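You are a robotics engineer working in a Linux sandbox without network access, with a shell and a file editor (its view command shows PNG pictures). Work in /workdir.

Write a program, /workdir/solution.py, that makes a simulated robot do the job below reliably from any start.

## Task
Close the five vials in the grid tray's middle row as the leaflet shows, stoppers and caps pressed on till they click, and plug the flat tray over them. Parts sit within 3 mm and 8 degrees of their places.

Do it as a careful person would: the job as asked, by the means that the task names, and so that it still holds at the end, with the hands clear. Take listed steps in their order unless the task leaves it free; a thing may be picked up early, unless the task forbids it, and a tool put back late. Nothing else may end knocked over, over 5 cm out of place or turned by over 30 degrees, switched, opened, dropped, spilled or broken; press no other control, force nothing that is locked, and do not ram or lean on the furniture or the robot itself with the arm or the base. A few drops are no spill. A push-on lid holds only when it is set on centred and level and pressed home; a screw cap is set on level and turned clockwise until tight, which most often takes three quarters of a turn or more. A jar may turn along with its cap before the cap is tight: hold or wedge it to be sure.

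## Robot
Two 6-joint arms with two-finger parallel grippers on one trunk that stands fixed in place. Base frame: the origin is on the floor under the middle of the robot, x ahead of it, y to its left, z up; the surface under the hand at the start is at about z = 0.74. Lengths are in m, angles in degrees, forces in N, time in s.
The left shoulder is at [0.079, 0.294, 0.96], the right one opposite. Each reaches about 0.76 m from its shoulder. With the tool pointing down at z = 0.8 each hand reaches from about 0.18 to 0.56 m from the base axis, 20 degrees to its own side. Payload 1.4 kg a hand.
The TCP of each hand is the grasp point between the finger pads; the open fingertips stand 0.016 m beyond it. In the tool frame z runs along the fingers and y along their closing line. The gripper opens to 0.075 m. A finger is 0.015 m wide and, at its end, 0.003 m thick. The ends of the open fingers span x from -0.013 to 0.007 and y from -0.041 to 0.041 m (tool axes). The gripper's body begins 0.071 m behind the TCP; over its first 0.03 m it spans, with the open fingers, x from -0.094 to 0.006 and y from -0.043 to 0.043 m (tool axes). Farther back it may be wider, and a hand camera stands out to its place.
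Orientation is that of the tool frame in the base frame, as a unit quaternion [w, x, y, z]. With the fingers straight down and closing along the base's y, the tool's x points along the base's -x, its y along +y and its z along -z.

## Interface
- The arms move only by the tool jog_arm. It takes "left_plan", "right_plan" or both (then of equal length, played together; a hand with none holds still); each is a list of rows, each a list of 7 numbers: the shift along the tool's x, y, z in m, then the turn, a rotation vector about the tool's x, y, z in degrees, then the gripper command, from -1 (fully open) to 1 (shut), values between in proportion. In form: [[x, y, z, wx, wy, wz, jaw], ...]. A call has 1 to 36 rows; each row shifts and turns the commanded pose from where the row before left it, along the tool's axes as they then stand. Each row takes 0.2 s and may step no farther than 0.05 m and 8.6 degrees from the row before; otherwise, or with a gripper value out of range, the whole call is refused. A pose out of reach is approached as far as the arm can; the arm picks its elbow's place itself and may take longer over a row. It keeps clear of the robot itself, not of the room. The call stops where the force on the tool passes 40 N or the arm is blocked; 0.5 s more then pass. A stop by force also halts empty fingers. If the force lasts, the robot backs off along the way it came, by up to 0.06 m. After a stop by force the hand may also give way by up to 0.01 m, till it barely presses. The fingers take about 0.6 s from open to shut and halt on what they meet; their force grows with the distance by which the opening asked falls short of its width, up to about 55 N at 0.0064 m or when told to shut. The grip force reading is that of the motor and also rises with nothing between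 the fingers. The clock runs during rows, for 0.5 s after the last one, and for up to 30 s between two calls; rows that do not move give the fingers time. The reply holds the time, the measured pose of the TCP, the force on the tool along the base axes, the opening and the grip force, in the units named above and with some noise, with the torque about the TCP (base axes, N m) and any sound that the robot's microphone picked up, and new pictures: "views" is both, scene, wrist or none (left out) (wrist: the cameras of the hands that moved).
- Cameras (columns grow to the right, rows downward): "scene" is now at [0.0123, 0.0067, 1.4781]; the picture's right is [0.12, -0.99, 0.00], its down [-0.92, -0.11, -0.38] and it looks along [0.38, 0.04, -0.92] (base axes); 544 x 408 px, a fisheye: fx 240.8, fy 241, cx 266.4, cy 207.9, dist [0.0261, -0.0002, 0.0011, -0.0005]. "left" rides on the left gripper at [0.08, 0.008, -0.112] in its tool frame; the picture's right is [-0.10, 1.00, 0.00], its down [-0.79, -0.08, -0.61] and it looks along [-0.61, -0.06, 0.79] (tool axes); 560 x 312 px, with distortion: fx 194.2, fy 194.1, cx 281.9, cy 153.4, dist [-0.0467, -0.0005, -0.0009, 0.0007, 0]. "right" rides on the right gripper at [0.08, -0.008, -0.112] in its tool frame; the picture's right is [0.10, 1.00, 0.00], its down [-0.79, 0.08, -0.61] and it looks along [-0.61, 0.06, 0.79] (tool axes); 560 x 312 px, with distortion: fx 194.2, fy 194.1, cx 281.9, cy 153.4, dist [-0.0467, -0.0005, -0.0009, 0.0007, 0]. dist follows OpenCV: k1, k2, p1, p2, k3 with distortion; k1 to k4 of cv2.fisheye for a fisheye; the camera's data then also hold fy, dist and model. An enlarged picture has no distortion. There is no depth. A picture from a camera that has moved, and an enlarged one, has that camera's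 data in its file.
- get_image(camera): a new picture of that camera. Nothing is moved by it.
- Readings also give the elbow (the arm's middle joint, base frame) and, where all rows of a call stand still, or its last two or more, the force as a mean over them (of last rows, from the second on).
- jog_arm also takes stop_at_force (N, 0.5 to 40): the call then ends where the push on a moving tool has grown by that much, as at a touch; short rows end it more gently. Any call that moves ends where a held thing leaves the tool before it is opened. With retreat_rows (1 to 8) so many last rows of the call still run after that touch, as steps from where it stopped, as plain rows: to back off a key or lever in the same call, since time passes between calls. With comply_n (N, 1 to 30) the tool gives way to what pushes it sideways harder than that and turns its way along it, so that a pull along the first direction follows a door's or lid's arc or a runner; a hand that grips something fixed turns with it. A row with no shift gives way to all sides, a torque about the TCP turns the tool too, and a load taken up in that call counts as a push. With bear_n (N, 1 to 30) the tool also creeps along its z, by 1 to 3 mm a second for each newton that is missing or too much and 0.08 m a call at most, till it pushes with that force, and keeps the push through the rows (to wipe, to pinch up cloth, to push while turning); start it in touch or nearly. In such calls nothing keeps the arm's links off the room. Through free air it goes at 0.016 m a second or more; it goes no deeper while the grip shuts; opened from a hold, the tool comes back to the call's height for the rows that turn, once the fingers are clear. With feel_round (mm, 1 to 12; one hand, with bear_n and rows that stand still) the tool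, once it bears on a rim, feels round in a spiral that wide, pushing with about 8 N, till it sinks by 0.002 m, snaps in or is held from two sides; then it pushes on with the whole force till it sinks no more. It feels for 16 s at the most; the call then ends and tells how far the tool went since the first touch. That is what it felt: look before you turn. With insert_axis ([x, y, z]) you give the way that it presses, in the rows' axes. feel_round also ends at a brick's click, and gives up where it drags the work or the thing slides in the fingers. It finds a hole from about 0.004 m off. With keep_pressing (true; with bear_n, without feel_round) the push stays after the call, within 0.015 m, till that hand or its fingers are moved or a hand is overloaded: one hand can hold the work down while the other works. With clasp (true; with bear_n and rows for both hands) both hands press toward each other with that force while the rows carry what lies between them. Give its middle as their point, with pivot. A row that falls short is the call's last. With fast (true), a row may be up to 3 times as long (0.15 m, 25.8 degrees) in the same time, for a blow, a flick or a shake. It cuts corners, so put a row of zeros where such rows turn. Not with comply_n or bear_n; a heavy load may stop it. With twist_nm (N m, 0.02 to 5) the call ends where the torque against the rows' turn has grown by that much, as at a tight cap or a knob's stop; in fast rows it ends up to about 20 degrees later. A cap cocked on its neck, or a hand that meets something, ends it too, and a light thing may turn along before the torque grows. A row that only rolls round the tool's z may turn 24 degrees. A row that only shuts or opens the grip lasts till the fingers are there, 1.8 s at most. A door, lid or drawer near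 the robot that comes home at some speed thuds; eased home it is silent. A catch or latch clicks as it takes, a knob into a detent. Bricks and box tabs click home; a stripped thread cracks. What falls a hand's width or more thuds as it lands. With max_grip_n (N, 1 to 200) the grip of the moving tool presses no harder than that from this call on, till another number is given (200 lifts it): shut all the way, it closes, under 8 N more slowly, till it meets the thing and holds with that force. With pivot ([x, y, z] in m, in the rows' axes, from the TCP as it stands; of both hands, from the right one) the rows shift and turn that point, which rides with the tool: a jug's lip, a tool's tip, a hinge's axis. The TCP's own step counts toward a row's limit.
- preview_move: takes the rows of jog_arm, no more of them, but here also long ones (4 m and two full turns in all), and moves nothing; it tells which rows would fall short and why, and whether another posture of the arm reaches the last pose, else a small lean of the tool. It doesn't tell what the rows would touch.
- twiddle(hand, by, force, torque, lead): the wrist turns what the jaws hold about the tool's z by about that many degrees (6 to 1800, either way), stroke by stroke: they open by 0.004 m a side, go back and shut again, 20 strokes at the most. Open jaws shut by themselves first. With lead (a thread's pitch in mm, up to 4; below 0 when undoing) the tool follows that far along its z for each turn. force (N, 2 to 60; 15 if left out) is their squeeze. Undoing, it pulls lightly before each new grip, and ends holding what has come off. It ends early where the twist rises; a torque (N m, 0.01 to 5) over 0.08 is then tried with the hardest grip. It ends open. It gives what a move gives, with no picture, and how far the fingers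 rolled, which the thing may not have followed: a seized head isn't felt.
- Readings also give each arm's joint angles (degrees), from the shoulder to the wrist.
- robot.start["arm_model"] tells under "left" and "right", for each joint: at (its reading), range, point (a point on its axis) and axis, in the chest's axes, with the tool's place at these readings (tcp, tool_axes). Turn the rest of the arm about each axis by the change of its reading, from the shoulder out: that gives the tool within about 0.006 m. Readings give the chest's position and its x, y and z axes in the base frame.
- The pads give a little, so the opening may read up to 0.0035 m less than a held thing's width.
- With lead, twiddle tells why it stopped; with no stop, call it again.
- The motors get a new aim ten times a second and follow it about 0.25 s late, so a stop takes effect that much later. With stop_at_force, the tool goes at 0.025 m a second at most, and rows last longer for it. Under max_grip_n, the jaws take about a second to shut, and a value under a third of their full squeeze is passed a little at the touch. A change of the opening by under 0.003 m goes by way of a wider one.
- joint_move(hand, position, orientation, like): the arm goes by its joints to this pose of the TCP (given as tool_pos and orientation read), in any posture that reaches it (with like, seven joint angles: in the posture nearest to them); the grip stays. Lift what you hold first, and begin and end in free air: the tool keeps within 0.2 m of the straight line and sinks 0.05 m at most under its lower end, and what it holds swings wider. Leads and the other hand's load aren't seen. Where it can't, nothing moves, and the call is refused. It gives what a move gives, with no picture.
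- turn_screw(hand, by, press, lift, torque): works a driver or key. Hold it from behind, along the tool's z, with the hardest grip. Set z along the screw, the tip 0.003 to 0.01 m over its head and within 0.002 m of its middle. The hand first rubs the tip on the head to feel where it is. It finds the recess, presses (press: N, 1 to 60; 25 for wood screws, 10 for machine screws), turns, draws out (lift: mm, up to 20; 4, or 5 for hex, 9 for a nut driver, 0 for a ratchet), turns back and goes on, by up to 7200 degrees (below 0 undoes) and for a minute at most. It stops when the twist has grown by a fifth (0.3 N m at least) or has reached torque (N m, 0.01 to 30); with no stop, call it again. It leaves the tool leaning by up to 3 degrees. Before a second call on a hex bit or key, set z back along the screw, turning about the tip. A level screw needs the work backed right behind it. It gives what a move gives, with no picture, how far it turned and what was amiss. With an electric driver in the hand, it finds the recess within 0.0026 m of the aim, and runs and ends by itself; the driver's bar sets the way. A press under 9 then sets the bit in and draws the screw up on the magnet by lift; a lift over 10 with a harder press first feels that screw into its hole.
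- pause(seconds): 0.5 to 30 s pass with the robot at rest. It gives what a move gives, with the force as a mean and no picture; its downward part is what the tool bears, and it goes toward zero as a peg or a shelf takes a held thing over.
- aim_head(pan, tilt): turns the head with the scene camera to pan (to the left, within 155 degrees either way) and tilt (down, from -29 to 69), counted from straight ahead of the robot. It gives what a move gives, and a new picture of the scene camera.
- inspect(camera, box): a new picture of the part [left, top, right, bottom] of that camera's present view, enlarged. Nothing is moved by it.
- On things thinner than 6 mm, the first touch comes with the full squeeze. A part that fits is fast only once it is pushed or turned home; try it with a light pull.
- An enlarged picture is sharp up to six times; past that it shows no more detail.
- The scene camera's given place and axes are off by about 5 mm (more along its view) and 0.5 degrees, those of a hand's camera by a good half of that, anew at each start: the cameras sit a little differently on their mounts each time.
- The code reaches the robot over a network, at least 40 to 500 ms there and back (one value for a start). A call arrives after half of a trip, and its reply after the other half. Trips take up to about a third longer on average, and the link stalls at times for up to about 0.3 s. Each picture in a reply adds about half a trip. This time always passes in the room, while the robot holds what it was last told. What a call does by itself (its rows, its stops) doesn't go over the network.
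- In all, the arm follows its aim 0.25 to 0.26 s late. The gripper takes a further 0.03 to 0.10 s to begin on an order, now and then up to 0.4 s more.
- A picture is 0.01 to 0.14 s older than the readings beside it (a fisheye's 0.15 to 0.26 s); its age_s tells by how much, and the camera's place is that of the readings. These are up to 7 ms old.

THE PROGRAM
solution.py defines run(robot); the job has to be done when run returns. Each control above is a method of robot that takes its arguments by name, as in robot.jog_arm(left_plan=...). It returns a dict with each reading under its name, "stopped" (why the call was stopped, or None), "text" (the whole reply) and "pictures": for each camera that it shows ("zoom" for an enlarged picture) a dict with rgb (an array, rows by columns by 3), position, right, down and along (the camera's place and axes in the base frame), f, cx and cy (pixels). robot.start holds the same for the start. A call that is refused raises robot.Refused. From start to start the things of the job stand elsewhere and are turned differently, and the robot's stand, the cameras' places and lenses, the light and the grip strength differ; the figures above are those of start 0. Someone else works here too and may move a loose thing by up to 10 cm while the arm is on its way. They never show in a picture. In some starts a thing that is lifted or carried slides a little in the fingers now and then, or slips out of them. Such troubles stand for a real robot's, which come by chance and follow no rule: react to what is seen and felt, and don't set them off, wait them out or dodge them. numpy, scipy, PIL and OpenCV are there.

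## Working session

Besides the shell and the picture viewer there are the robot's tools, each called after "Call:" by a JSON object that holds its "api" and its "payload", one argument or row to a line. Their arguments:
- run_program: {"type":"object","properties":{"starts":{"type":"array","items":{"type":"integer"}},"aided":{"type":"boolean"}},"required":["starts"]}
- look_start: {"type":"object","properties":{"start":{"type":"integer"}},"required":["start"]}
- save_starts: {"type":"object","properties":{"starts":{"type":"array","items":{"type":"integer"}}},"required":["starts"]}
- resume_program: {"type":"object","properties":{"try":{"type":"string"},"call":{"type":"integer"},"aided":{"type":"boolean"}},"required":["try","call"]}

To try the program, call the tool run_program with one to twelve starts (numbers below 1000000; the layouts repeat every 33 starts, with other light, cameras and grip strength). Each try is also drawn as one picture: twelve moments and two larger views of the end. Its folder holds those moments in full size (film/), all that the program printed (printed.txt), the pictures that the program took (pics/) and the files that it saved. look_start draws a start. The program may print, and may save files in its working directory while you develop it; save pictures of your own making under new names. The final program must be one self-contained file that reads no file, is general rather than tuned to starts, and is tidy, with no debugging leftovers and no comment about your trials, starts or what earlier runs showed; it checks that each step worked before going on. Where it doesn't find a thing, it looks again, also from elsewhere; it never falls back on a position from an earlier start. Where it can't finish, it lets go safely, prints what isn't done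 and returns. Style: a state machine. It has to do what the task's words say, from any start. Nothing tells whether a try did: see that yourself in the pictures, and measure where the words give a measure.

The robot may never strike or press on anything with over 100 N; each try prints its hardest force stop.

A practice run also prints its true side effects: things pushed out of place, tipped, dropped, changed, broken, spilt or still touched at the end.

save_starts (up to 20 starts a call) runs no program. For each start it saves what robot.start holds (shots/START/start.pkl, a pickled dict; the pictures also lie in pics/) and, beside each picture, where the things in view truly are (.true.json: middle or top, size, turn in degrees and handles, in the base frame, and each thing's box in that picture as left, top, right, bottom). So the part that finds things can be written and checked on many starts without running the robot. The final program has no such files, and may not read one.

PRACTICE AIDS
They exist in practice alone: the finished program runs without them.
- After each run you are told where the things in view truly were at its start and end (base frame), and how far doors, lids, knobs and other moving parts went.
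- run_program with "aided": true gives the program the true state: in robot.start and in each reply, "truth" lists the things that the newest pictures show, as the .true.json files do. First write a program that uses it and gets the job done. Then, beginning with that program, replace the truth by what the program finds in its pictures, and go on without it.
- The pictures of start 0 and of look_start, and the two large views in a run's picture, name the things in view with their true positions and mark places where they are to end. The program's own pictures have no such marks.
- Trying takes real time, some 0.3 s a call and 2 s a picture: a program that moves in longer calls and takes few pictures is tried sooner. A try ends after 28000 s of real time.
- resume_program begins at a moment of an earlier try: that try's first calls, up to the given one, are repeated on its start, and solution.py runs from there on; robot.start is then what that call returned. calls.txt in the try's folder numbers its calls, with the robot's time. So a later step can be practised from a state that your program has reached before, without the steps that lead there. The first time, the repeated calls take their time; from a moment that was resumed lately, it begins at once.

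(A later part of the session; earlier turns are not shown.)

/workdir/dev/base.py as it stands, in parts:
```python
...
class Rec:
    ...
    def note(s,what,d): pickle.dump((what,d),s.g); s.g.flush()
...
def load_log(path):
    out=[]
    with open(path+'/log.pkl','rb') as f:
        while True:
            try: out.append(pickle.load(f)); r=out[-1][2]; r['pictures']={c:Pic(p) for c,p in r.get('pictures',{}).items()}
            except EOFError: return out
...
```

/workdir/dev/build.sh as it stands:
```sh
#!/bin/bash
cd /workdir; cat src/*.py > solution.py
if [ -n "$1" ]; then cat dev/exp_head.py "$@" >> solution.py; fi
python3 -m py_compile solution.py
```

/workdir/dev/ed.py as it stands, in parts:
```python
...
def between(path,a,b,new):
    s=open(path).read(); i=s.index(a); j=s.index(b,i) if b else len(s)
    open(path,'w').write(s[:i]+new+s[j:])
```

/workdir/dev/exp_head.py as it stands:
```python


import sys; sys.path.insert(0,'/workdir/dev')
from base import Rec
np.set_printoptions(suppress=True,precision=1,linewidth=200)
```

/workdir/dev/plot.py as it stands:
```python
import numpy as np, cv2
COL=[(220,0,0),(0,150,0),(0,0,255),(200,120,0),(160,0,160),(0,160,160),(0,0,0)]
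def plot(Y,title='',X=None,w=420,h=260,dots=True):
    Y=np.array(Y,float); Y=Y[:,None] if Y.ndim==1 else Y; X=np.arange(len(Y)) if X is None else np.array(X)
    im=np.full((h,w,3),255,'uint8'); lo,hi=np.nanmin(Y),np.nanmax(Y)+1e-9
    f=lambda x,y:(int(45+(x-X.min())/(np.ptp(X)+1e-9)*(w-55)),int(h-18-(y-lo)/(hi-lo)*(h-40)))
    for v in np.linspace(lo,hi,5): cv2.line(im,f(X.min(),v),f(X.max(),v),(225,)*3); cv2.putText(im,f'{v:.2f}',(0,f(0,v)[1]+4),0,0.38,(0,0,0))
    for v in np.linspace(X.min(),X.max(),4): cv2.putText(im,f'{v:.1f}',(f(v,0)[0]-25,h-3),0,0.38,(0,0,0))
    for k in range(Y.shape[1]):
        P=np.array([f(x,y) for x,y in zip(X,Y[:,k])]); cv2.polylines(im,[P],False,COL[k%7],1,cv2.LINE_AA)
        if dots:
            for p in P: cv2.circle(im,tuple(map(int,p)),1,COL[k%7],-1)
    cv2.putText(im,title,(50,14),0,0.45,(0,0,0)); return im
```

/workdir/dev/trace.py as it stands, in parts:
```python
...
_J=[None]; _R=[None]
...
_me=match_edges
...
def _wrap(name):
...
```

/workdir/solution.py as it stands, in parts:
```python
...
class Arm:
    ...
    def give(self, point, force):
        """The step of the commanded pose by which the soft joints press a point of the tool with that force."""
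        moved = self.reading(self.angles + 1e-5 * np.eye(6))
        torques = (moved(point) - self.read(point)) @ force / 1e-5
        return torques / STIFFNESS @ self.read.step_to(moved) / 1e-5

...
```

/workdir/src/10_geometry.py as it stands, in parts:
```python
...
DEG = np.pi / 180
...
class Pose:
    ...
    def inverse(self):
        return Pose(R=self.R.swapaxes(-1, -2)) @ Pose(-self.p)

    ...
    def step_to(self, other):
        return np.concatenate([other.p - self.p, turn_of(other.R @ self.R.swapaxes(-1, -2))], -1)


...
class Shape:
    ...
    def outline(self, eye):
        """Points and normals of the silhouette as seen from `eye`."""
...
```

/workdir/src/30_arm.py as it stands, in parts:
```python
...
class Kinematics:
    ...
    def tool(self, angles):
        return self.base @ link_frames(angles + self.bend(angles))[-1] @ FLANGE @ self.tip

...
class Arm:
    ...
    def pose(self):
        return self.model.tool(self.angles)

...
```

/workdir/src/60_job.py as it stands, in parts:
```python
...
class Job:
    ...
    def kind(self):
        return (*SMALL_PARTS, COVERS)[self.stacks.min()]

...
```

```bash
cd /workdir && cat src/40_planning.py src/50_handling.py src/60_job.py
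```

```text
# ---------------------------------------------------------------- routes and grips

ROOMY = 60 * MM
FINGER_PLAY = 14 * MM


def clearance(balls, things, most=ROOMY):
    """The least gap, up to `most`, between each set of balls and the things."""
    centres, radii = balls[..., :3], balls[..., 3]
    low, high = (centres - radii[..., None]).min(1) - most, (centres + radii[..., None]).max(1) + most
    gaps = np.full(len(balls), most)
    for shape, pose in things:
        corners = pose(shape.points)
        near = ((low < corners.max(0)) & (high > corners.min(0))).all(1)
        gaps[near] = np.minimum(gaps[near], (shape.distance(pose.inverse(centres[near])) - radii[near]).min(1))
    return gaps


def headroom(balls):
    return (balls[..., 2] - balls[..., 3]).min(1) - TABLE


def raised(arm, angles, level):
    """The angles that have the tool at least at that level, and no nearer the arm's base than need be."""
    tool = arm.model.tool(angles)
    pulls = np.outer(np.r_[0:0.2:0.015, 0:-0.1:-0.02], unit((arm.base - tool.p) * [1, 1, 0]))
    options = arm.model.solve(tool + pulls + Z * max(level - tool.p[2], 0))
    return next(iter(options[slack(options) >= min(slack(angles) - 1e-3, 0)]), angles)


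def find_route(arm, goal, things, hand, margin):
    """The lowest way to `goal` that keeps `margin` from all things but near its ends, else the one that is least tight."""
    ends, routes = (arm.angles, arm.model.solve(goal)), []
    for level, inward in itertools.product(TABLE + np.array([0, 0.09, 0.12, 0.15, 0.19, 0.25, 0.33]), (0, 0.25)):
        first, last = (raised(arm, end, level) for end in ends)
        middle = raised(arm, (first + last) / 2 + inward * np.array([0, -1, 1, 0, 0, 0]), level)
        corners = np.array([ends[0], first, middle.clip(LOWEST_ANGLES, HIGHEST_ANGLES), last, ends[1]])
        angles = np.concatenate([np.linspace(a, b, 2 + int(abs(b - a).max() / DEG)) for a, b in zip(corners, corners[1:])])
        balls = arm.model.balls(angles, hand)
        way = np.r_[0, np.cumsum(norm(np.diff(balls[..., :3], axis=0)).max(1))]
        gaps = np.minimum(clearance(balls, things), headroom(balls))
        wanted = np.minimum(margin, np.minimum(gaps[0] + 0.2 * way, gaps[-1] + 0.2 * (way[-1] - way)))
        routes.append(((wanted - gaps).max(), angles, way, gaps))
        if routes[-1][0] < 2 * MM:
            break
    _, angles, way, gaps = min(routes, key=lambda route: route[0])
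    if gaps.min() < min(0, gaps[0], gaps[-1]) - 2 * MM:
        raise Trouble(f"there is no free way for the {arm.side} arm")
    paces = np.clip(0.55 * minimum_filter1d(gaps, 7), 7 * MM, 30 * MM)
    rows = np.r_[0, np.cumsum(np.diff(way) / paces[1:])]
    marks = np.linspace(0, rows[-1], 2 + int(rows[-1]))[1:]
    return [(each, 45 * MM) for each in np.stack([np.interp(marks, rows, joint) for joint in angles.T], 1)]


def travel(arm, goal, things, load=np.zeros((0, 4)), margin=22 * MM, rest=2):
    hand = np.r_[hand_balls(max(arm.opening, arm.asked_opening)), load]
    arm.follow(find_route(arm, goal, things, hand, margin), rest)


def lookouts(arm, points, things, margin, random):
    """Joint angles, of many kinds, at which the hand is in free air and its camera has most of the points in sight."""
    count, middle = 4000, points.mean(0)
    heading, pitch, roll = random.uniform([-50, 0, -75], [50, 70, 75], (count, 3)).T * DEG
    tools = leaning(bearing(middle - arm.base) + heading, pitch) @ spun(Z, roll)
    tools += middle - (tools @ arm.mount @ Pose(random.uniform([-0.08, -0.09, 0.16], [0.08, 0.02, 0.3], (count, 3)))).p
    angles = arm.model.solve(tools)
    tools, angles = tools[slack(angles) > 5 * DEG], angles[slack(angles) > 5 * DEG]
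    view = View(arm.lens, arm.mount)
    for slab in finger_slabs(FULLY_OPEN, MM):
        view.mask(slab)
    balls = arm.model.balls(angles, hand_balls(FULLY_OPEN))
    return angles[(view.shows(view.project(tools.inverse(points))).mean(1) > 0.8)
                  & (unit(tools(arm.mount.p) - middle)[:, 2] > 0.45)
                  & (np.minimum(clearance(balls, things), headroom(balls)) >= margin)]


# For each of the grips: what it costs the arm at one place, and how the part's frame is best turned there.
Reach = namedtuple("Reach", "arm grips costs parts")
# Who takes the part, from where and how; then where it goes, and to which seat (None: onto the table).
Plan = namedtuple("Plan", "cost arm part grip target seat")
NO_PLAN = Plan(np.inf, None, None, None, None, None)


def cost_of(plan):
    return plan.cost


class Planner:
    """Chooses arm and grip for parts of one kind, by way of the table where no single grip will do."""
    EASY = 7.0
    REGRIP_COST = 3.0

    def __init__(self, scene, kind, random, noise):
        self.scene, self.kind, self.random, self.noise = scene, kind, random, noise

    def efforts(self, arm, poses, grips, things):
        """For each pose of the part and each grip, at the best of the part's like turns: the cost and the part's pose."""
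        parts = poses[:, None, None] @ self.kind.turns[None, None]
        tools = parts @ grips.poses[None, :, None]
        costs = self.noise * self.random.random(tools.p.shape[:-1])
        for each in (tools, tools + self.kind.way_out(tools)):
            for width in np.unique(grips.widths):
                open_ones = np.isfinite(costs) & (grips.widths == width)[:, None]
                costs[open_ones] += self.awkwardness(arm, each[open_ones], min(width + FINGER_PLAY, FULLY_OPEN), things) / 2
        return costs.min(2), poses[:, None] @ self.kind.turns[costs.argmin(2)]

    @staticmethod
    def awkwardness(arm, tools, opening, things):
        """Grows as the joints near their ends and the hand nears the things; infinite where a pose cannot be taken."""
        costs, hand = np.full(len(tools), np.inf), hand_balls(opening)
        angles = arm.model.solve(tools)
        able = np.flatnonzero(slack(angles) > 0)
        balls = arm.model.balls(angles[able], hand)
        able, balls = able[headroom(balls) > 0], balls[headroom(balls) > 0]
        gaps = np.minimum(clearance(balls, things, 25 * MM), headroom(balls[:, np.flatnonzero(hand[:, 2] < -30 * MM)]))
        costs[able] = np.where(gaps > 0, 6 * np.exp(-gaps / (5 * MM)) + 3 * np.exp(-slack(angles[able]) / (8 * DEG)), np.inf)
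        return costs

    def reaches(self, arms, poses, grips):
        """The ways of every arm to have the part at each of the poses."""
        return [[Reach(arm, grips, *(each[0] for each in self.efforts(arm, pose[None], grips, self.scene.without(pose.p))))
                 for arm in arms] for pose in poses]

    @staticmethod
    def direct(takes, gives, seat):
        """The best plan in which one arm keeps one grip."""
        plans = []
        for take, give in itertools.product(takes, gives):
            if take.arm is give.arm:
                costs = take.costs + take.grips.costs + give.costs
                best = costs.argmin()
                plans.append(Plan(costs[best], take.arm, take.parts[best], take.grips.only(best), give.parts[best], seat))
        return min(plans, key=cost_of)

    def free_places(self, things):
        """Random poses in which the part could lie on the table."""
        count, chart, rests = 6000, self.scene.map, Pose.stack([self.kind.resting(tilt) for tilt in self.kind.rests])
        poses = spun(Z, self.random.uniform(0, 2 * np.pi, count)) @ rests[self.random.integers(len(rests), size=count)]
        poses += self.random.uniform([0.25, -0.4, TABLE], [0.62, 0.4, TABLE], (count, 3))
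        balls = placed(poses, self.kind.shape.balls)
        on_table = chart.value(cv2.erode(chart.top, np.ones((41, 41))), balls[..., :3] * [1, 1, 0] + Z * TABLE).all(1)
        return poses[on_table][clearance(balls[on_table], things, 20 * MM) >= 20 * MM][:3000 // (len(self.kind.turns) + 8)]

    def likeliest(self, reach):
        """A few of the cheapest grips, with their costs."""
        costs = reach.costs + reach.grips.costs
        few = np.argsort(costs + 2 * self.random.random(len(costs)))[:120 // (len(self.kind.turns) + 2) + 6]
        return few, costs[few]

    def by_the_table(self, takes, gives):
        """The first leg of the best plan in which the part is set down once."""
        things = self.scene.without(takes[0].parts[0].p)
        places, plans = self.free_places(things), [NO_PLAN]
        onward = np.full(len(places), np.inf)
        for give in gives:
            few, costs = self.likeliest(give)
            onward = np.minimum(onward, (self.efforts(give.arm, places, give.grips.only(few), things)[0] + costs).min(1))
        places, onward = places[np.isfinite(onward)], onward[np.isfinite(onward)]
        for take in takes if len(places) else ():
            few, costs = self.likeliest(take)
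            efforts, targets = self.efforts(take.arm, places, take.grips.only(few), things)
            totals = efforts + costs + (onward + places.tilt + self.REGRIP_COST)[:, None]
            place, grip = np.unravel_index(totals.argmin(), totals.shape)
            plans.append(Plan(totals.min(), take.arm, take.parts[few[grip]], take.grips.only(few[grip]), targets[place, grip], None))
        return min(plans, key=cost_of)

    def choose(self, arms, parts, seats):
        """The next move, given the loose parts' poses and a dict of the seats that wait for one."""
        takes, gives = self.reaches(arms, parts, self.kind.grips), self.reaches(arms, seats.values(), self.kind.grips)
        plans = [[self.direct(take, give, seat) for give, seat in zip(gives, seats)] for take in takes]
        costs = np.array([[plan.cost for plan in row] for row in plans])
        part, seat = min(zip(*linear_sum_assignment(costs.clip(0, 2 * self.EASY))), key=costs.__getitem__)
        return self.improved(plans[part][seat], takes[part], gives[seat])

    def improved(self, plan, takes, gives):
        for patience in range(4):
            if plan.cost > self.EASY + 1.5 * patience:
                plan = min(plan, self.by_the_table(takes, gives), key=cost_of)
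        return plan


# ---------------------------------------------------------------- close work under a hand's camera

CLOSE_REACHES = np.array([2, 1, 0.5, 0.3]) * MM
PUSH_STEP = 1.5
RIM_PUSH = 3.0


def sight_tray(arm, guess):
    """The grid tray's pose as the arm finds it from where it is."""
    view, spread = arm.look(), [0.03, 0.03, 0.02, 0.03, 0.03, 0.1]
    match = match_edges(view, whiteness(view.rgb), tray_outline, guess, spread, (5 * MM, 2.5 * MM, 0, 0), 0.08)
    if match.share < 0.45:
        match = find_tray(view, guess.p, 0.15, spread)
    if match is None:
        raise Trouble("the hand's camera does not find the grid tray")
    return match.pose


def sight_part(arm, kind, guess, radius, spread, axes=np.eye(3), above=-np.inf):
    """The match of a part that lies within `radius` of a guess; only what is `above` that height of it counts."""
    view = arm.look_at(guess(kind.shape.centre), 0.9 * kind.shape.size + radius + MM)
    outline, places = partial(kind.outline, above=above), spread_out(guess, view.pose.R, radius, 0.7 * MM)
    return best_of(match_edges(view, image, outline, guess, spread, CLOSE_REACHES, kind.contrast, axes,
                               seek(view, image, outline, places, 0.7 * MM, kind.contrast), kind.shape.centre)
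                   for image in (feature(view.rgb) for feature in kind.features))


def sight_resting(arm, kind, guess, radius):
    match = sight_part(arm, kind, guess, radius, [0.02, 0.02, 0.012, 0.01, 0.01, 1e-4])
    if match.share < 0.45:
        raise Trouble(f"the {kind.name} is not where it was seen")
    return match.pose


def sight_held(arm, kind, held):
    """The part's pose in the tool's frame; its distance from the camera is taken to be as it was."""
    guess = arm.pose @ held
    along = unit(guess(kind.shape.centre) - arm.pose(arm.mount.p))
    across = unit(np.cross(along, arm.pose.R[:, 0]))
    axes = np.c_[np.cross(across, along), across, along]
    match = sight_part(arm, kind, guess, 4 * MM, [0.01, 0.002, 0.0005, 0.005, 0.1, 0.005], axes)
    return arm.pose.inverse @ match.pose if match.share > 0.45 else held


def lower(arm, point, target, touch, inside, push):
    """Lowers a point of the tool toward `target` and presses it down with `push`, or till there is a click.

    What stops it between the levels `touch` and `inside` is taken for a rim: there it presses lightly, and wiggles.
    """
    pressed, before, wiggles, free = 0.0, np.inf, [4 * MM, 2.5 * MM], arm.force[2]
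    for _ in range(45):
        at = arm.pose(point)
        blocked, on_rim = at[2] < touch and before - at[2] < MM, at[2] > inside
        before, free = at[2], arm.force[2] if at[2] > touch else free
        if arm.snapped or at[2] < target[2] - 12 * MM or arm.force[2] - free > push + 10:
            return
        if blocked and pressed >= (RIM_PUSH if on_rim else push):
            if not (on_rim and wiggles):
                return
            arm.wiggle(wiggles.pop())
            continue
        step = arm.give(point, -PUSH_STEP * Z) if blocked else np.r_[-2 * MM * Z, 0, 0, 0]
        pressed += PUSH_STEP * blocked
        arm.nudge(step + np.r_[0.5 * (target - at)[:2], 0, 0, 0, 0], rest=0)


# ---------------------------------------------------------------- the job, as a state machine

State = Enum("State", "SURVEY CHOOSE CALIBRATE PICK CARRY FIT PRESS CHECK SET_DOWN RECOVER FINISH DONE")


class Job:
    """Each state is the method of its name, which returns the next state. A Trouble leads to RECOVER."""
    PATIENCE = 8
    # Where to try again, in mm, along the camera's line of sight and across it.
    TRIAL_OFFSETS = ((0, 0), (0, 0), (-1.2, 0), (1.2, 0), (-2.4, 0), (2.4, 0), (0, 1.2), (0, -1.2))

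    def __init__(self, robot):
        self.robot, self.random = robot, np.random.default_rng(1)
        self.arms = [Arm(robot, side) for side in ("left", "right")]
        self.stacks, self.covered = np.zeros(5, int), False
        self.scene, self.plan, self.held, self.tray = None, NO_PLAN, None, None
        self.troubles = 0

    def run(self, state=State.SURVEY):
        while state is not State.DONE:
            try:
                state = getattr(self, state.name.lower())()
            except (Trouble, self.robot.Refused) as trouble:
                print(f"{state.name.lower()}: {trouble}")
                self.troubles += 1
                state = State.RECOVER if self.troubles <= self.PATIENCE else State.FINISH

    @property
    def kind(self):
        return (*SMALL_PARTS, COVERS)[self.stacks.min()]

    @property
    def arm(self):
        return self.plan.arm

    @property
    def things(self):
        return self.scene.things if self.scene else [Thing(TRUNK, Pose())]

    @property
    def seat(self):
        """The pose in which the part is home, on the tray as the hand's camera last saw it."""
        return self.tray @ self.scene.tray.inverse @ self.plan.target

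    def tool_over_seat(self, height):
        """The tool's pose that has the held part's foot at that height over the tray."""
        return self.seat @ self.held.inverse + Z * (height - self.kind.home)

    def park(self):
        for arm in self.arms:
            if norm(arm.pose.p - arm.park.p) > 0.04:
                travel(arm, arm.park, self.things)

    def bring(self, tool):
        load = placed(self.held, self.kind.shape.balls)
        travel(self.arm, tool, self.scene.without(self.plan.part.p), load)
        self.check_grip()

    def check_grip(self):
        if not -5 * MM < self.arm.opening - self.plan.grip.widths < 3 * MM:
            self.held = None
            raise Trouble(f"the {self.kind.name} is not in the grip")

    def release(self):
        self.arm.grip(self.arm.opening + 10 * MM)
        self.held = None
        self.arm.nudge(self.kind.way_out(self.arm.pose))

    def survey(self):
        self.park()
        whole = View(self.robot.aim_head(pan=0, tilt=66)["pictures"]["scene"])
        boxes = [whole.box_around(WORKSPACE_MIDDLE + [x, y, 0], 0.21) for x in (-0.19, 0.12) for y in (0.36, 0.01, -0.34)]
        tiles = [View(self.robot.inspect(camera="scene", box=box)["pictures"]["zoom"]) for box in boxes]
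        self.scene = Scene([whole] + tiles, self.stacks)
        return State.CHOOSE

    def choose(self):
        kind, tray = self.kind, self.scene.tray
        if kind is COVERS:
            return State.FINISH
        if not self.scene.loose(kind):
            raise Trouble(f"no {kind.name} is to be seen")
        seats = {seat: tray @ Pose(HOLES[seat] + Z * kind.home) for seat in np.flatnonzero(self.stacks == self.stacks.min())}
        self.plan = Planner(self.scene, kind, self.random, 0.5 * self.troubles).choose(self.arms, self.scene.loose(kind), seats)
        if not np.isfinite(self.plan.cost):
            raise Trouble(f"no {kind.name} can be reached")
        return State.PICK if self.arm.calibrated else State.CALIBRATE

    def calibrate(self):
        """Looks at the grid tray from postures that differ widely, and fits the arm's model to what is seen."""
        arm, tray = self.arm, self.scene.tray
        arm.asked_opening = FULLY_OPEN
        visited, mounted = [], False
        while len(arm.sightings) < 7 and len(visited) < 12:
            margin = 55 * MM if len(arm.sightings) < 3 else 35 * MM
            options = lookouts(arm, tray(HOLES), self.things, margin, self.random)
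            novelty = norm(options[:, None] - visited).min(1) if visited else -norm(options - options.mean(0))
            visited.append(options[novelty.argmax()])
            travel(arm, arm.model.tool(visited[-1]), self.things, margin=margin, rest=5)
            mounted = mounted or arm.find_mount()
            match = find_tray(arm.look(), tray.p, 0.05, [0.05] * 3 + [0.1] * 3)
            if mounted and match:
                misses = arm.learn(tray, match.pose)
        arm.calibrated = len(arm.sightings) >= 5 and np.median(misses) < 2.5 * MM
        if not arm.calibrated:
            arm.sightings, arm.model = [], Kinematics(arm.base)
            raise Trouble(f"the {arm.side} hand's views of the grid tray do not agree")
        return State.SURVEY

    def pick(self):
        arm, kind, part, grip = self.arm, self.kind, self.plan.part, self.plan.grip.poses
        way_out, pads = kind.way_out(part @ grip), Z * 10 * MM
        arm.asked_opening = self.plan.grip.widths + FINGER_PLAY
        travel(arm, part @ grip + way_out, self.things, rest=4)
        part = sight_resting(arm, kind, part, 14 * MM)
        arm.settle(part @ grip + 0.8 * way_out, np.array([1.5, 1.5, 4]) * MM, pads, 4)
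        arm.slide(part @ grip + 0.15 * way_out, rest=2)
        part = sight_resting(arm, kind, part, 4 * MM)
        arm.settle(part @ grip, 0.9 * MM, pads, 10)
        arm.grip(0, kind.squeeze)
        self.check_grip()
        held = arm.pose.inverse @ part
        self.held = sight_held(arm, kind, held + Y * -held(kind.shape.centre)[1])
        arm.nudge(Z * 20 * MM, rest=0)
        return State.SET_DOWN if self.plan.seat is None else State.CARRY

    def carry(self):
        self.tray = self.scene.tray
        self.bring(self.tool_over_seat(55 * MM))
        self.tray = sight_tray(self.arm, self.tray)
        if norm(self.seat.p - self.plan.target.p) > 15 * MM:
            raise Trouble("the grid tray has been moved")
        return State.FIT

    def fit(self):
        arm, kind = self.arm, self.kind
        arm.snapped = False
        for offset in self.TRIAL_OFFSETS:
            arm.slide(self.tool_over_seat(kind.entry + 8 * MM), rest=3)
            self.check_grip()
            self.tray = sight_tray(arm, self.tray)
            self.held = sight_held(arm, kind, self.held)
            shift = spun(Z, bearing(self.seat.p - arm.pose(arm.mount.p)))(np.r_[offset, 0] * MM)
            arm.settle(self.tool_over_seat(kind.entry + 6 * MM) + shift, np.array([0.8, 0.8, 2.5]) * MM, self.held.p)
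            entry = self.seat.p[2] + kind.entry - kind.home
            lower(arm, self.held.p, self.seat.p + shift, entry + MM, entry - 4.5 * MM, kind.push)
            self.tray = sight_tray(arm, self.tray)
            self.held = sight_held(arm, kind, self.held)
            short = (arm.pose @ self.held).p[2] - self.seat.p[2]
            arm.relax()
            if arm.snapped or short < kind.leeway:
                self.release()
                return State.CHECK if arm.snapped or kind is VIALS else State.PRESS
        raise Trouble(f"the {kind.name} does not go home")

    def press(self):
        arm, kind = self.arm, self.kind
        arm.grip(4 * MM)
        tips = finger_section(0, 0, 0)
        tip, top = tips[arm.pose(tips)[:, 2].argmin()], self.seat(Z * kind.shape.height)
        for push in (12, 18, 22):
            above = arm.pose + (top + 10 * MM * Z - arm.pose(tip))
            arm.slide(above)
            arm.settle(above, np.array([1, 1, 3]) * MM, tip)
            lower(arm, tip, top, top[2] + 5 * MM, np.inf, push)
            arm.relax()
            if arm.snapped:
                break
        arm.nudge(40 * MM * Z)
        if not arm.snapped:
            raise Trouble(f"the {kind.name} does not click")
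        return State.CHECK

    def check(self):
        kind = self.kind
        self.tray = sight_tray(self.arm, self.tray)
        sight_part(self.arm, kind, self.seat, 3 * MM, [0.004, 0.004, 0.01, 0.1, 0.1, 1e-4], above=(kind.entry - kind.home) * (kind is not CAPS) - MM)
        self.stacks[self.plan.seat] += 1
        self.troubles = 0
        return State.SURVEY

    def set_down(self):
        return self.put_on_table(self.plan.target)

    def put_on_table(self, place):
        arm, tool = self.arm, place @ self.held.inverse
        self.bring(tool + 20 * MM * Z)
        arm.settle(tool + 12 * MM * Z, 3 * MM)
        lower(arm, np.zeros(3), tool.p, tool.p[2] + 5 * MM, np.inf, RIM_PUSH)
        arm.relax()
        self.release()
        return State.SURVEY

    def recover(self):
        if self.held is not None:
            return self.put_on_table(self.plan.part)
        return State.SURVEY

    def finish(self):
        self.park()
        print(self.stacks)
        return State.DONE


def run(robot):
    Job(robot).run()
```

```bash
cd /workdir && cat dev/base.py dev/env.py dev/ed.py dev/show.py dev/t11.py
```

```text
import numpy as np, pickle, time, cv2
from scipy.spatial.transform import Rotation as Rot
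def quat_R(q): return Rot.from_quat([q[1],q[2],q[3],q[0]]).as_matrix()
def rv_R(v): return Rot.from_rotvec(v).as_matrix()
def R_rv(R): return Rot.from_matrix(R).as_rotvec()
def tool_R(yaw,pitch):
    """fingers down, leaning by pitch toward heading yaw"""
    return rv_R([0,0,np.radians(yaw)])@rv_R([0,-np.radians(pitch),0])@np.diag([-1.,1,-1])
class Kin:
    J=[0,1,3,4,5,6]
    def __init__(s,m,chest):
        s.at=np.radians(np.array(m['at'])[s.J]); s.rng=np.radians(np.array(m['range'])[s.J])
        s.pt=np.array(m['point'])[s.J]+chest; a=np.array(m['axis'])[s.J]; s.ax=a/np.linalg.norm(a,axis=1)[:,None]
        s.tcp=np.array(m['tcp'])+chest; u,_,v=np.linalg.svd(np.array(m['tool_axes']).T); s.R=u@v
    def fk(s,q,jac=False):
        R=np.eye(3);t=np.zeros(3);A=[];P=[]
        for i in range(6):
            A.append(R@s.ax[i]);P.append(R@s.pt[i]+t)
            Ri=rv_R(s.ax[i]*(q[i]-s.at[i])); t=t+R@(s.pt[i]-Ri@s.pt[i]); R=R@Ri
        p=R@s.tcp+t; Rt=R@s.R
        if jac:
            A=np.array(A);P=np.array(P)
            return p,Rt,np.vstack([np.cross(A,p-P).T,A.T])
        return p,Rt
    def ik(s,p,R,q=None):
        q=s.at.copy() if q is None else q.copy()
        for _ in range(60):
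            p0,R0,J=s.fk(q,True); e=np.r_[p-p0,0.2*R_rv(R@R0.T)]
            if np.linalg.norm(e)<1e-5: break
            J[3:]*=0.2
            d=J.T@np.linalg.solve(J@J.T+1e-5*np.eye(6),e); d*=min(1,0.3/np.abs(d).max())
            q=np.clip(q+d,s.rng[:,0],s.rng[:,1])
        return q,np.linalg.norm(e)
def project(c,P):
    P=np.asarray(P,float); d=(P-c['position'])@np.array([c['right'],c['down'],c['along']]).T
    x,y=d[...,0]/d[...,2],d[...,1]/d[...,2]
    m=c.get('model')
    if m=='fisheye':
        r=np.hypot(x,y)+1e-12; th=np.arctan(r);k=c['dist']; s=th*(1+k[0]*th**2+k[1]*th**4+k[2]*th**6+k[3]*th**8)/r; x,y=x*s,y*s
    elif m=='radial':
        k=c['dist'];r2=x*x+y*y;s=1+k[0]*r2+k[1]*r2**2+k[4]*r2**3
        x,y=x*s+2*k[2]*x*y+k[3]*(r2+2*x*x),y*s+k[2]*(r2+2*y*y)+2*k[3]*x*y
    return np.stack([c['cx']+c['f']*x,c['cy']+c.get('fy',c['f'])*y],-1)
def ray(c,uv):
    uv=np.asarray(uv,float); x=(uv[...,0]-c['cx'])/c['f']; y=(uv[...,1]-c['cy'])/c.get('fy',c['f'])
    if c.get('model'):
        import cv2
        K=np.array([[c['f'],0,c['cx']],[0,c['fy'],c['cy']],[0,0,1.]])
        fn=cv2.fisheye.undistortPoints if c['model']=='fisheye' else cv2.undistortPoints
        o=fn(uv.reshape(-1,1,2),K,np.array(c['dist'],float)).reshape(uv.shape); x,y=o[...,0],o[...,1]
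    return np.stack([x,y,np.ones_like(x)],-1)@np.array([c['right'],c['down'],c['along']])
def on_plane(c,uv,z):
    d=ray(c,uv); p=np.array(c['position']); return p+d*((z-p[2])/d[...,2])[...,None]
def rows_between(p0,R0,p1,R1,jaw,step=0.04,turn=7.0,n=None):
    rv=R_rv(R0.T@R1)
    if n is None: n=max(1,int(np.ceil(np.linalg.norm(p1-p0)/step)),int(np.ceil(np.degrees(np.linalg.norm(rv))/turn)))
    rows=[];R=R0
    for i in range(n):
        rows.append([*map(float,R.T@(p1-p0)/n),*map(float,np.degrees(rv)/n),float(jaw)]); R=R@rv_R(rv/n)
    return rows
class Rec:
    """records every call and reply"""
    def __init__(s,robot):
        s.r=robot; s.start=robot.start; s.Refused=robot.Refused; s.f=open('log.pkl','wb'); s.g=open('notes.pkl','wb'); pickle.dump(('start',{},robot.start),s.f); s.n=0; s.last_truth=None
    def note(s,what,d): pickle.dump((what,d),s.g); s.g.flush()
    def __getattr__(s,n):
        def f(**k):
            t=time.time(); s.n+=1; r=getattr(s.r,n)(**k); r['wall']=time.time()-t
            if r.get('truth'): s.last_truth=r['truth']
            if r.get('heard') and r['heard']!='snap' or r.get('stopped'): print(f'    #{s.n} !!',r.get('heard'),r.get('stopped'))
            q=dict(r); q['pictures']={c:{**p,'rgb':cv2.imencode('.jpg',np.ascontiguousarray(p['rgb']),[cv2.IMWRITE_JPEG_QUALITY,98,cv2.IMWRITE_JPEG_SAMPLING_FACTOR,cv2.IMWRITE_JPEG_SAMPLING_FACTOR_444])[1]} for c,p in r.get('pictures',{}).items()}
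            pickle.dump((n,k,q),s.f); s.f.flush(); return r
        return f
class Pic(dict):
    def __getitem__(s,k):
        v=dict.__getitem__(s,k)
        return cv2.imdecode(v,1) if k=='rgb' and v.ndim<3 else v
def load_notes(path):
    out=[]
    with open(path+'/notes.pkl','rb') as f:
        while True:
            try: out.append(pickle.load(f))
            except EOFError: return out
def load_log(path):
    out=[]
    with open(path+'/log.pkl','rb') as f:
        while True:
            try: out.append(pickle.load(f)); r=out[-1][2]; r['pictures']={c:Pic(p) for c,p in r.get('pictures',{}).items()}
            except EOFError: return out
def zoom_box(c,P,radius):
    """box of camera c whose enlargement is a square window about P"""
    A=np.array([c['right'],c['down'],c['along']]); d=A@(np.array(P)-c['position']); m=d[:2]/d[2]; h=radius/d[2]
    return window_box(c,m,h)
def window_box(c,m,h):
    A=np.array([c['right'],c['down'],c['along']])
    want=np.r_[m-h,m+h]; px=lambda x,y: project(c,c['position']+np.array([x,y,1])@A)
    box=np.array([px(m[0]-h,m[1])[0],px(m[0],m[1]-h)[1],px(m[0]+h,m[1])[0],px(m[0],m[1]+h)[1]])
    for _ in range(8):
        d=ray(c,box[[[0,1],[2,1],[0,3],[2,3]]])@A.T; d=d[:,:2]/d[:,2:]
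        box+=0.5*c['f']*(want-np.r_[d.min(0),d.max(0)])/(1+(m@m if c['model']=='fisheye' else 0))
    H,W=c['rgb'].shape[:2]
    return [int(round(v)) for v in np.clip(box,0,[W,H,W,H])]
class Hand:
    def __init__(s,robot,h):
        s.r=robot;s.h=h;s.last=robot.start;s.jaw=-1 if robot.start[h+'_gripper_width']>0.07 else 1; s.sync()
    def pose(s,r=None):
        r=r or s.last; return np.array(r[s.h+'_tool_pos']),quat_R(r[s.h+'_orientation'])
    def sync(s): s.p,s.R=s.pose()
    def go(s,p,R=None,jaw=None,step=0.03,turn=6,hold=0,n=None,**k):
        p=np.array(p,float); R=s.R if R is None else R; s.jaw=s.jaw if jaw is None else jaw
        rows=rows_between(s.p,s.R,p,R,s.jaw,step,turn,n)+[[0,0,0,0,0,0,s.jaw]]*hold
        for i in range(0,len(rows),36):
            s.last=s.r.jog_arm(**{s.h+'_plan':rows[i:i+36]},**{'views':'none',**k})
        s.p,s.R=p,R; return s.last
    def show(s,tag=''):
        p,R=s.pose(); r=s.last
        print(tag,'t',r['t'],'cmd',np.round(s.p*1e3,1),'err',np.round((p-s.p)*1e3,1),np.round(np.degrees(R_rv(R@s.R.T)),1),'F',r[s.h+'_ft_force'],'w',r[s.h+'_gripper_width'],r['stopped'] or '')
import sys,glob; sys.path.insert(0,'/workdir/dev')
import os; os.chdir("/workdir"); os.path.exists("pics/a.png") and os.remove("pics/a.png")
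from base import load_log,quat_R
from mont import mont
from plot import plot
for _f in sorted(glob.glob('/workdir/src/*.py')): exec(compile(open(_f).read(),_f,'exec'))
np.set_printoptions(suppress=True,precision=int(os.environ.get("P",1)),linewidth=200)
def draw(v,pts,col=(255,0,0),im=None,k=1):
    if im is None: im=cv2.resize(v.rgb.astype('uint8'),None,fx=k,fy=k,interpolation=cv2.INTER_CUBIC)
    for p in (v.project(pts)+.5)*k-.5:
        if abs(p).max()<1e4: cv2.circle(im,(int(round(p[0])),int(round(p[1]))),1,col,-1)
    return im
def extra(r):
    return [l for l in r['text'].split('\n') if not l.startswith(('t:','left_','right_','chest','head pan')) and 'allow a turn' not in l and 'times; it has' not in l]
from base import load_notes
def matches(run,**o):
    L=load_log('runs/'+run)
    for w,d in load_notes('runs/'+run):
        if w!='match' or any(d[k] not in o[k].split(',') for k in o): continue
        v=View(list(L[d['n']][2]['pictures'].values())[0],Pose(*d['cam'])); v.tool=Pose(*d['tool'])
        v.clear=np.unpackbits(d['clear'])[:v.clear.size].reshape(v.clear.shape)
        yield v,Pose(*d['guess']),Pose(*d['pose']),d
def sub(path,*pairs):
    s=open(path).read()
    for a,b in zip(pairs[::2],pairs[1::2]):
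        assert s.count(a)==1,(s.count(a),a)
        s=s.replace(a,b)
    open(path,'w').write(s)
def between(path,a,b,new):
    s=open(path).read(); i=s.index(a); j=s.index(b,i) if b else len(s)
    open(path,'w').write(s[:i]+new+s[j:])
"""show.py RUN filter(s): montage of logged matches. filters: kind=,who=,fn=,n=a-b ; cols=,size=,max="""
from env import *
from base import load_notes
run=sys.argv[1]; o=dict(a.split('=') for a in sys.argv[2:]); L=load_log('runs/'+run); ims=[];lab=[]
for w,d in load_notes('runs/'+run):
    if w!='match' or any(d[k] not in o[k].split(',') for k in ('kind','who','fn') if k in o): continue
    if 'n' in o and not any(int(r.split('-')[0])<=d['n']<=int(r.split('-')[-1]) for r in o['n'].split(',')): continue
    v=View(list(L[d['n']][2]['pictures'].values())[0],Pose(*d['cam'])); im=v.rgb.astype('uint8')
    v.clear=np.unpackbits(d['clear'])[:v.clear.size].reshape(v.clear.shape); ok=v.shows(v.project(d['pts']))
    if 'raw' not in o: draw(v,d['pts'][ok],(255,0,0),im); draw(v,d['pts'][~ok],(255,255,0),im)
    ims.append(im); lab.append(f"{d['n']} {d['who']} {d['share']:.2f}")
m=int(o.get('max',16)); mont(ims[:m],cols=int(o.get('cols',4)),size=int(o.get('size',480)),labels=lab)
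from env import *
import time,pickle
class R: pass
for s in [int(a) for a in sys.argv[2:]] or (0,1,2,3,4,5,7,8,9,10,14,16):
    L=load_log(f'runs/005_start{s}'); R.start=L[0][2]
    V=[View(L[2][2]['pictures']['scene'])]+[View(r['pictures']['zoom']) for n,k,r in L[3:9]]
    S=Scene(V,np.zeros(5)); A=[Arm(R,h) for h in ('left','right')]; rng=np.random.default_rng(0)
    print(s,'tray',S.tray.p,'lookouts',[len(lookouts(a,S.tray(HOLES),S.things,m,rng)) for a in A for m in (.06,.035)])
    for kind in SMALL_PARTS:
        seats={i:S.tray@Pose(HOLES[i]+Z*kind.home) for i in range(5)}; out=[]; t0=time.time()
        while seats and 's' in sys.argv[1]:
            p=Planner(S,kind,rng,0).choose(A,S.loose(kind),seats)
            if not np.isfinite(p.cost): out.append('NONE'); break
            out.append(f'{p.arm.side[0]}{p.seat}:{p.cost:.1f}/{180-p.grip.poses.tilt/DEG:.0f}')
            S.things=S.without(p.part.p)
            if p.seat is None: S.things.append(Thing(kind.shape,p.target))
            else:
                del seats[p.seat]
                if kind is VIALS: S.things.append(Thing(CLOSED_VIAL,S.tray@Pose(HOLES[p.seat])))
        S.things=[t for t in S.things if t.shape is not kind.shape]
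        if out: print('   ',kind.name,*out,round(time.time()-t0,1))
    if 'c' in sys.argv[1]:
        S.things+=[Thing(CLOSED_VIAL,S.tray@Pose(h)) for h in HOLES[:5]]
        for i in range(3):
            t0=time.time(); p=Planner(S,COVERS,rng,0).choose(A,S.loose(COVERS),{0:S.tray@Pose(Z*COVERS.home)})
            if not np.isfinite(p.cost): print('    cover NONE',S.loose(COVERS)[0].tilt/DEG); break
            print(f'    cover {p.arm.side} {p.cost:.1f} tilt {p.part.tilt/DEG:.0f}->{p.target.tilt/DEG:.0f} grip',p.grip.poses.p*1e3,p.grip.poses.axis,(p.arm.model.solve(p.part@p.grip.poses)/DEG).round(),(p.arm.model.solve(p.target@p.grip.poses)/DEG).round(),round(time.time()-t0,1))
            if p.seat is not None: break
            S.things=S.without(p.part.p)+[Thing(COVER,p.target)]
```

```bash
cd /workdir && sed -i 's/^import sys; sys.path/import sys, pickle; sys.path/' dev/exp_head.py && dev/build.sh dev/trace.py && cat > dev/smoke.py <<'E'
"""replays a logged run's replies into the built solution till the calls differ"""
import runpy,sys,os,tempfile,numpy as np
sys.path.insert(0,'/workdir/dev')
from base import load_log
L=load_log('/workdir/runs/'+(sys.argv[1] if len(sys.argv)>1 else '016_start4')); N=int(sys.argv[2]) if len(sys.argv)>2 else 60
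os.chdir(tempfile.mkdtemp())
class Stop(BaseException): pass
class R:
    start=L[0][2]; i=0
    class Refused(Exception): pass
    def __getattr__(s,n):
        def f(**k):
            s.i+=1
            while s.i<len(L) and L[s.i][0]!=n: s.i+=1
            if s.i>=min(N,len(L)): raise Stop
            r=dict(L[s.i][2]); r['pictures']={c:{**p,'rgb':p['rgb']} for c,p in r['pictures'].items()}; return r
        return f
g=runpy.run_path('/workdir/solution.py')
try: g['run'](R())
except Stop: print('smoke ok')
G=g['run'].__globals__
if '_load' in G:
    import glob; j=G['_load'](sorted(glob.glob('job_*'),key=os.path.getmtime)[-1]); print(j.arms[0].give(np.zeros(3),np.array([0,0,-1.5]))*1e3, os.popen('du -sh .').read())
E
time python3 dev/smoke.py 016_start4 130
```

```text
#0 t=0 SURVEY vial [0 0 0 0 0]
   seen [5, 5, 5, 1] tray [533.9  63.7 768. ] 93.4
#9 t=11 CHOOSE vial [0 0 0 0 0]
   plan left seat 2 cost 1.5 part [568.6 402.9 740. ] tilt 0 slant 25 [-4.7  0.  38.7] [ 12.  51. -12.  25.  -1.   1.] [-27.  52. -17.  29.  -0.   0.]
#9 t=11 CALIBRATE vial [0 0 0 0 0]
   learn 11.2 [0.2]
   learn 6.1 [0.9 0.5]
   learn 2.2 [0.6 0.7 0.5]
   learn 1.5 [0.9 0.5 0.7 0.6]
   learn 3.9 [0.8 0.5 0.6 1.  2.3]
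   learn 1.4 [0.8 0.7 0.5 1.1 2.  0.9]
   learn 1.3 [0.9 0.5 0.5 1.  2.2 1.  0.7]
   errors [ 0.1 -0.5  0.3  1.  -1.4  2.4 -0.2 -0.2 -0.1 -0.1 -0.4] [11.4 12.9 -0.4] mount [-1.5  0.9  3.4]
#27 t=74 SURVEY vial [0 0 0 0 0]
   seen [5, 5, 5, 1] tray [533.9  63.7 768. ] 93.4
#35 t=81 CHOOSE vial [0 0 0 0 0]
   plan left seat 2 cost 1.5 part [423.  353.5 740. ] tilt 0 slant 20 [-4.2  0.  38.8] [ 10.  29.  25.  27. -17.  66.] [-28.  56. -26.  38.   2.  -4.]
#35 t=81 PICK vial [0 0 0 0 0]
    #37 see best_of <genexpr> [-0.5 -2.9 -0.7] [-0.5 -0.4 -0. ] tilt 0.6 0.77 274
    #37 see best_of <genexpr> [-0.5 -3.5 -1.2] [-0.4  0.   0. ] tilt 0.4 0.66 237
    #41 see best_of <genexpr> [-0.  -0.6 -0.5] [ 0.  -0.1 -0. ] tilt 0.7 0.79 290
    #41 see best_of <genexpr> [ 0.1 -0.2 -0.2] [ 0.  -0.5  0. ] tilt 1.0 0.75 274
    #44 see best_of <genexpr> [-0.9  0.7 -0. ] [-0.   0.1  0. ] tilt 0.6 0.73 210
    #44 see best_of <genexpr> [-1.1  0.7  0.1] [-0.3  0.1  0. ] tilt 0.8 0.66 191
#45 t=100 CARRY vial [0 0 0 0 0]
    #47 see carry sight_tray [ 0.4  1.9 -1. ] [ 0.1 -0.1  0.2] tilt 0.2 0.92 268
#47 t=106 FIT vial [0 0 0 0 0]
    #49 see fit sight_tray [-0.2 -0.7 -0. ] [ 0.1  0.1 -0. ] tilt 0.3 0.9 250
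    #50 see best_of <genexpr> [1.6 0.2 2.6] [ 0.9  1.4 -0.1] tilt 2.1 0.33 76
    #50 see best_of <genexpr> [-3.   1.5 -3.8] [ 1.   1.8 -0.1] tilt 2.5 0.46 119
    lower (-36.7 27.7 9.3|1) (-37.0 28.0 8.0|2) (-36.7 27.9 6.5|3) (-36.5 27.2 3.9|3) (-36.6 27.2 1.3|0) (-36.5 27.5 -1.2|2) (-36.1 28.2 -2.0|2) P(-36.3 27.9 -4.0|6) (-36.4 28.1 -4.5|10) P(-36.0 28.4 -3.5|3) turn 0.4 w 23.7
    #67 see fit sight_tray [ 0.4 -1.2  0.4] [-0.4 -0.2 -0.1] tilt 0.4 0.91 163
    #68 see best_of <genexpr> [-0.8  0.9 -1.2] [ 0.6  0.8 -0.1] tilt 3.5 0.34 13
    #68 see best_of <genexpr> [-0.9  1.1 -1.3] [ 0.8  1.1 -0.1] tilt 3.1 0.4 16
    #72 see fit sight_tray [-0.5  0.4 -1.4] [0.  0.2 0. ] tilt 0.2 0.8 175
    #73 see best_of <genexpr> [ 0.5 -0.6  0.7] [ 0.5  0.9 -0.1] tilt 2.6 0.44 133
    #73 see best_of <genexpr> [ 0.8 -0.9  0.8] [-0.1  0.3 -0. ] tilt 3.4 0.43 127
smoke ok
[-3.4  1.5 -5.3  8.  17.5  0. ] 11M	.

real	0m13.952s
user	0m12.975s
sys	0m0.595s
```

```bash
cd /workdir && python3 - <<'E'
import sys; sys.path.insert(0,'dev')
from ed import *
between('dev/trace.py','_me=match_edges','def _wrap(name)','''_me=match_edges; _M=[]
def _caller(skip):
    f=sys._getframe(2); names=[]
    while f:
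        if f.f_code.co_name not in skip: names.append(f.f_code.co_name)
        f=f.f_back
    return names[:2]
def _note(view,outline,guess,m):
    fn,who=_caller(('best_of','<genexpr>','<listcomp>','sight_part'))
    d=guess.step_to(m.pose); print(f'    #{_R[0].n} {fn[6:]}',d[:3]*1e3,d[3:]/DEG,'tilt %.1f'%(m.pose.tilt/DEG),round(m.share,2),m.count)
    _R[0].note('match',dict(n=_R[0].n,cam=(view.pose.p,view.pose.R),tool=(view.tool.p,view.tool.R),guess=(guess.p,guess.R),pose=(m.pose.p,m.pose.R),share=m.share,who=who,fn=fn,kind=_J[0].kind.name,pts=m.pose(outline(m.pose.inverse(view.pose.p))[0]),clear=np.packbits(view.clear)))
def match_edges(view,image,outline,guess,*a,**k):
    m=_me(view,image,outline,guess,*a,**k)
    if view.tool is not None:
        name=sys._getframe(1).f_code.co_name
        if name=='<genexpr>': _M.append((view,outline,guess,m))
        elif name!='find_tray': _note(view,outline,guess,m)
    return m
_bo=best_of
def best_of(ms):
    _M.clear(); b=_bo(ms)
    for e in _M:
        if e[3] is b: _note(*e)
    _M.clear(); return b
''')
E
dev/build.sh dev/trace.py && python3 dev/smoke.py 016_start4 80 | tail -12
```

```text
    #37 resting [-0.5 -2.9 -0.7] [-0.5 -0.4 -0. ] tilt 0.6 0.77 274
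    #41 resting [-0.  -0.6 -0.5] [ 0.  -0.1 -0. ] tilt 0.7 0.79 290
    #44 held [-0.9  0.7 -0. ] [-0.   0.1  0. ] tilt 0.6 0.73 210
#45 t=100 CARRY vial [0 0 0 0 0]
    #47 edges [ 0.4  1.9 -1. ] [ 0.1 -0.1  0.2] tilt 0.2 0.92 268
#47 t=106 FIT vial [0 0 0 0 0]
    #49 edges [-0.2 -0.7 -0. ] [ 0.1  0.1 -0. ] tilt 0.3 0.9 250
    #50 held [-3.   1.5 -3.8] [ 1.   1.8 -0.1] tilt 2.5 0.46 119
    lower (-36.7 27.7 9.3|1) (-37.0 28.0 8.0|2) (-36.7 27.9 6.5|3) (-36.5 27.2 3.9|3) (-36.6 27.2 1.3|0) (-36.5 27.5 -1.2|2) (-36.1 28.2 -2.0|2) P(-36.3 27.9 -4.0|6) (-36.4 28.1 -4.5|10) P(-36.0 28.4 -3.5|3) turn 0.4 w 23.7
smoke ok
[-3.4  1.5 -5.3  8.  17.5  0. ] 9.6M	.
```

```bash
cd /workdir && sed -i "s/'<listcomp>','sight_part'/'<listcomp>','sight_part','match_edges'/" dev/trace.py && dev/build.sh dev/trace.py && python3 dev/smoke.py 016_start4 60 | tail -4
```

```text
    lower (-36.7 27.7 9.3|1) (-37.0 28.0 8.0|2) (-36.7 27.9 6.5|3) turn 0.2 w 23.7
smoke ok
[-3.4  1.5 -5.3  8.  17.5  0. ] 9.6M	.
```

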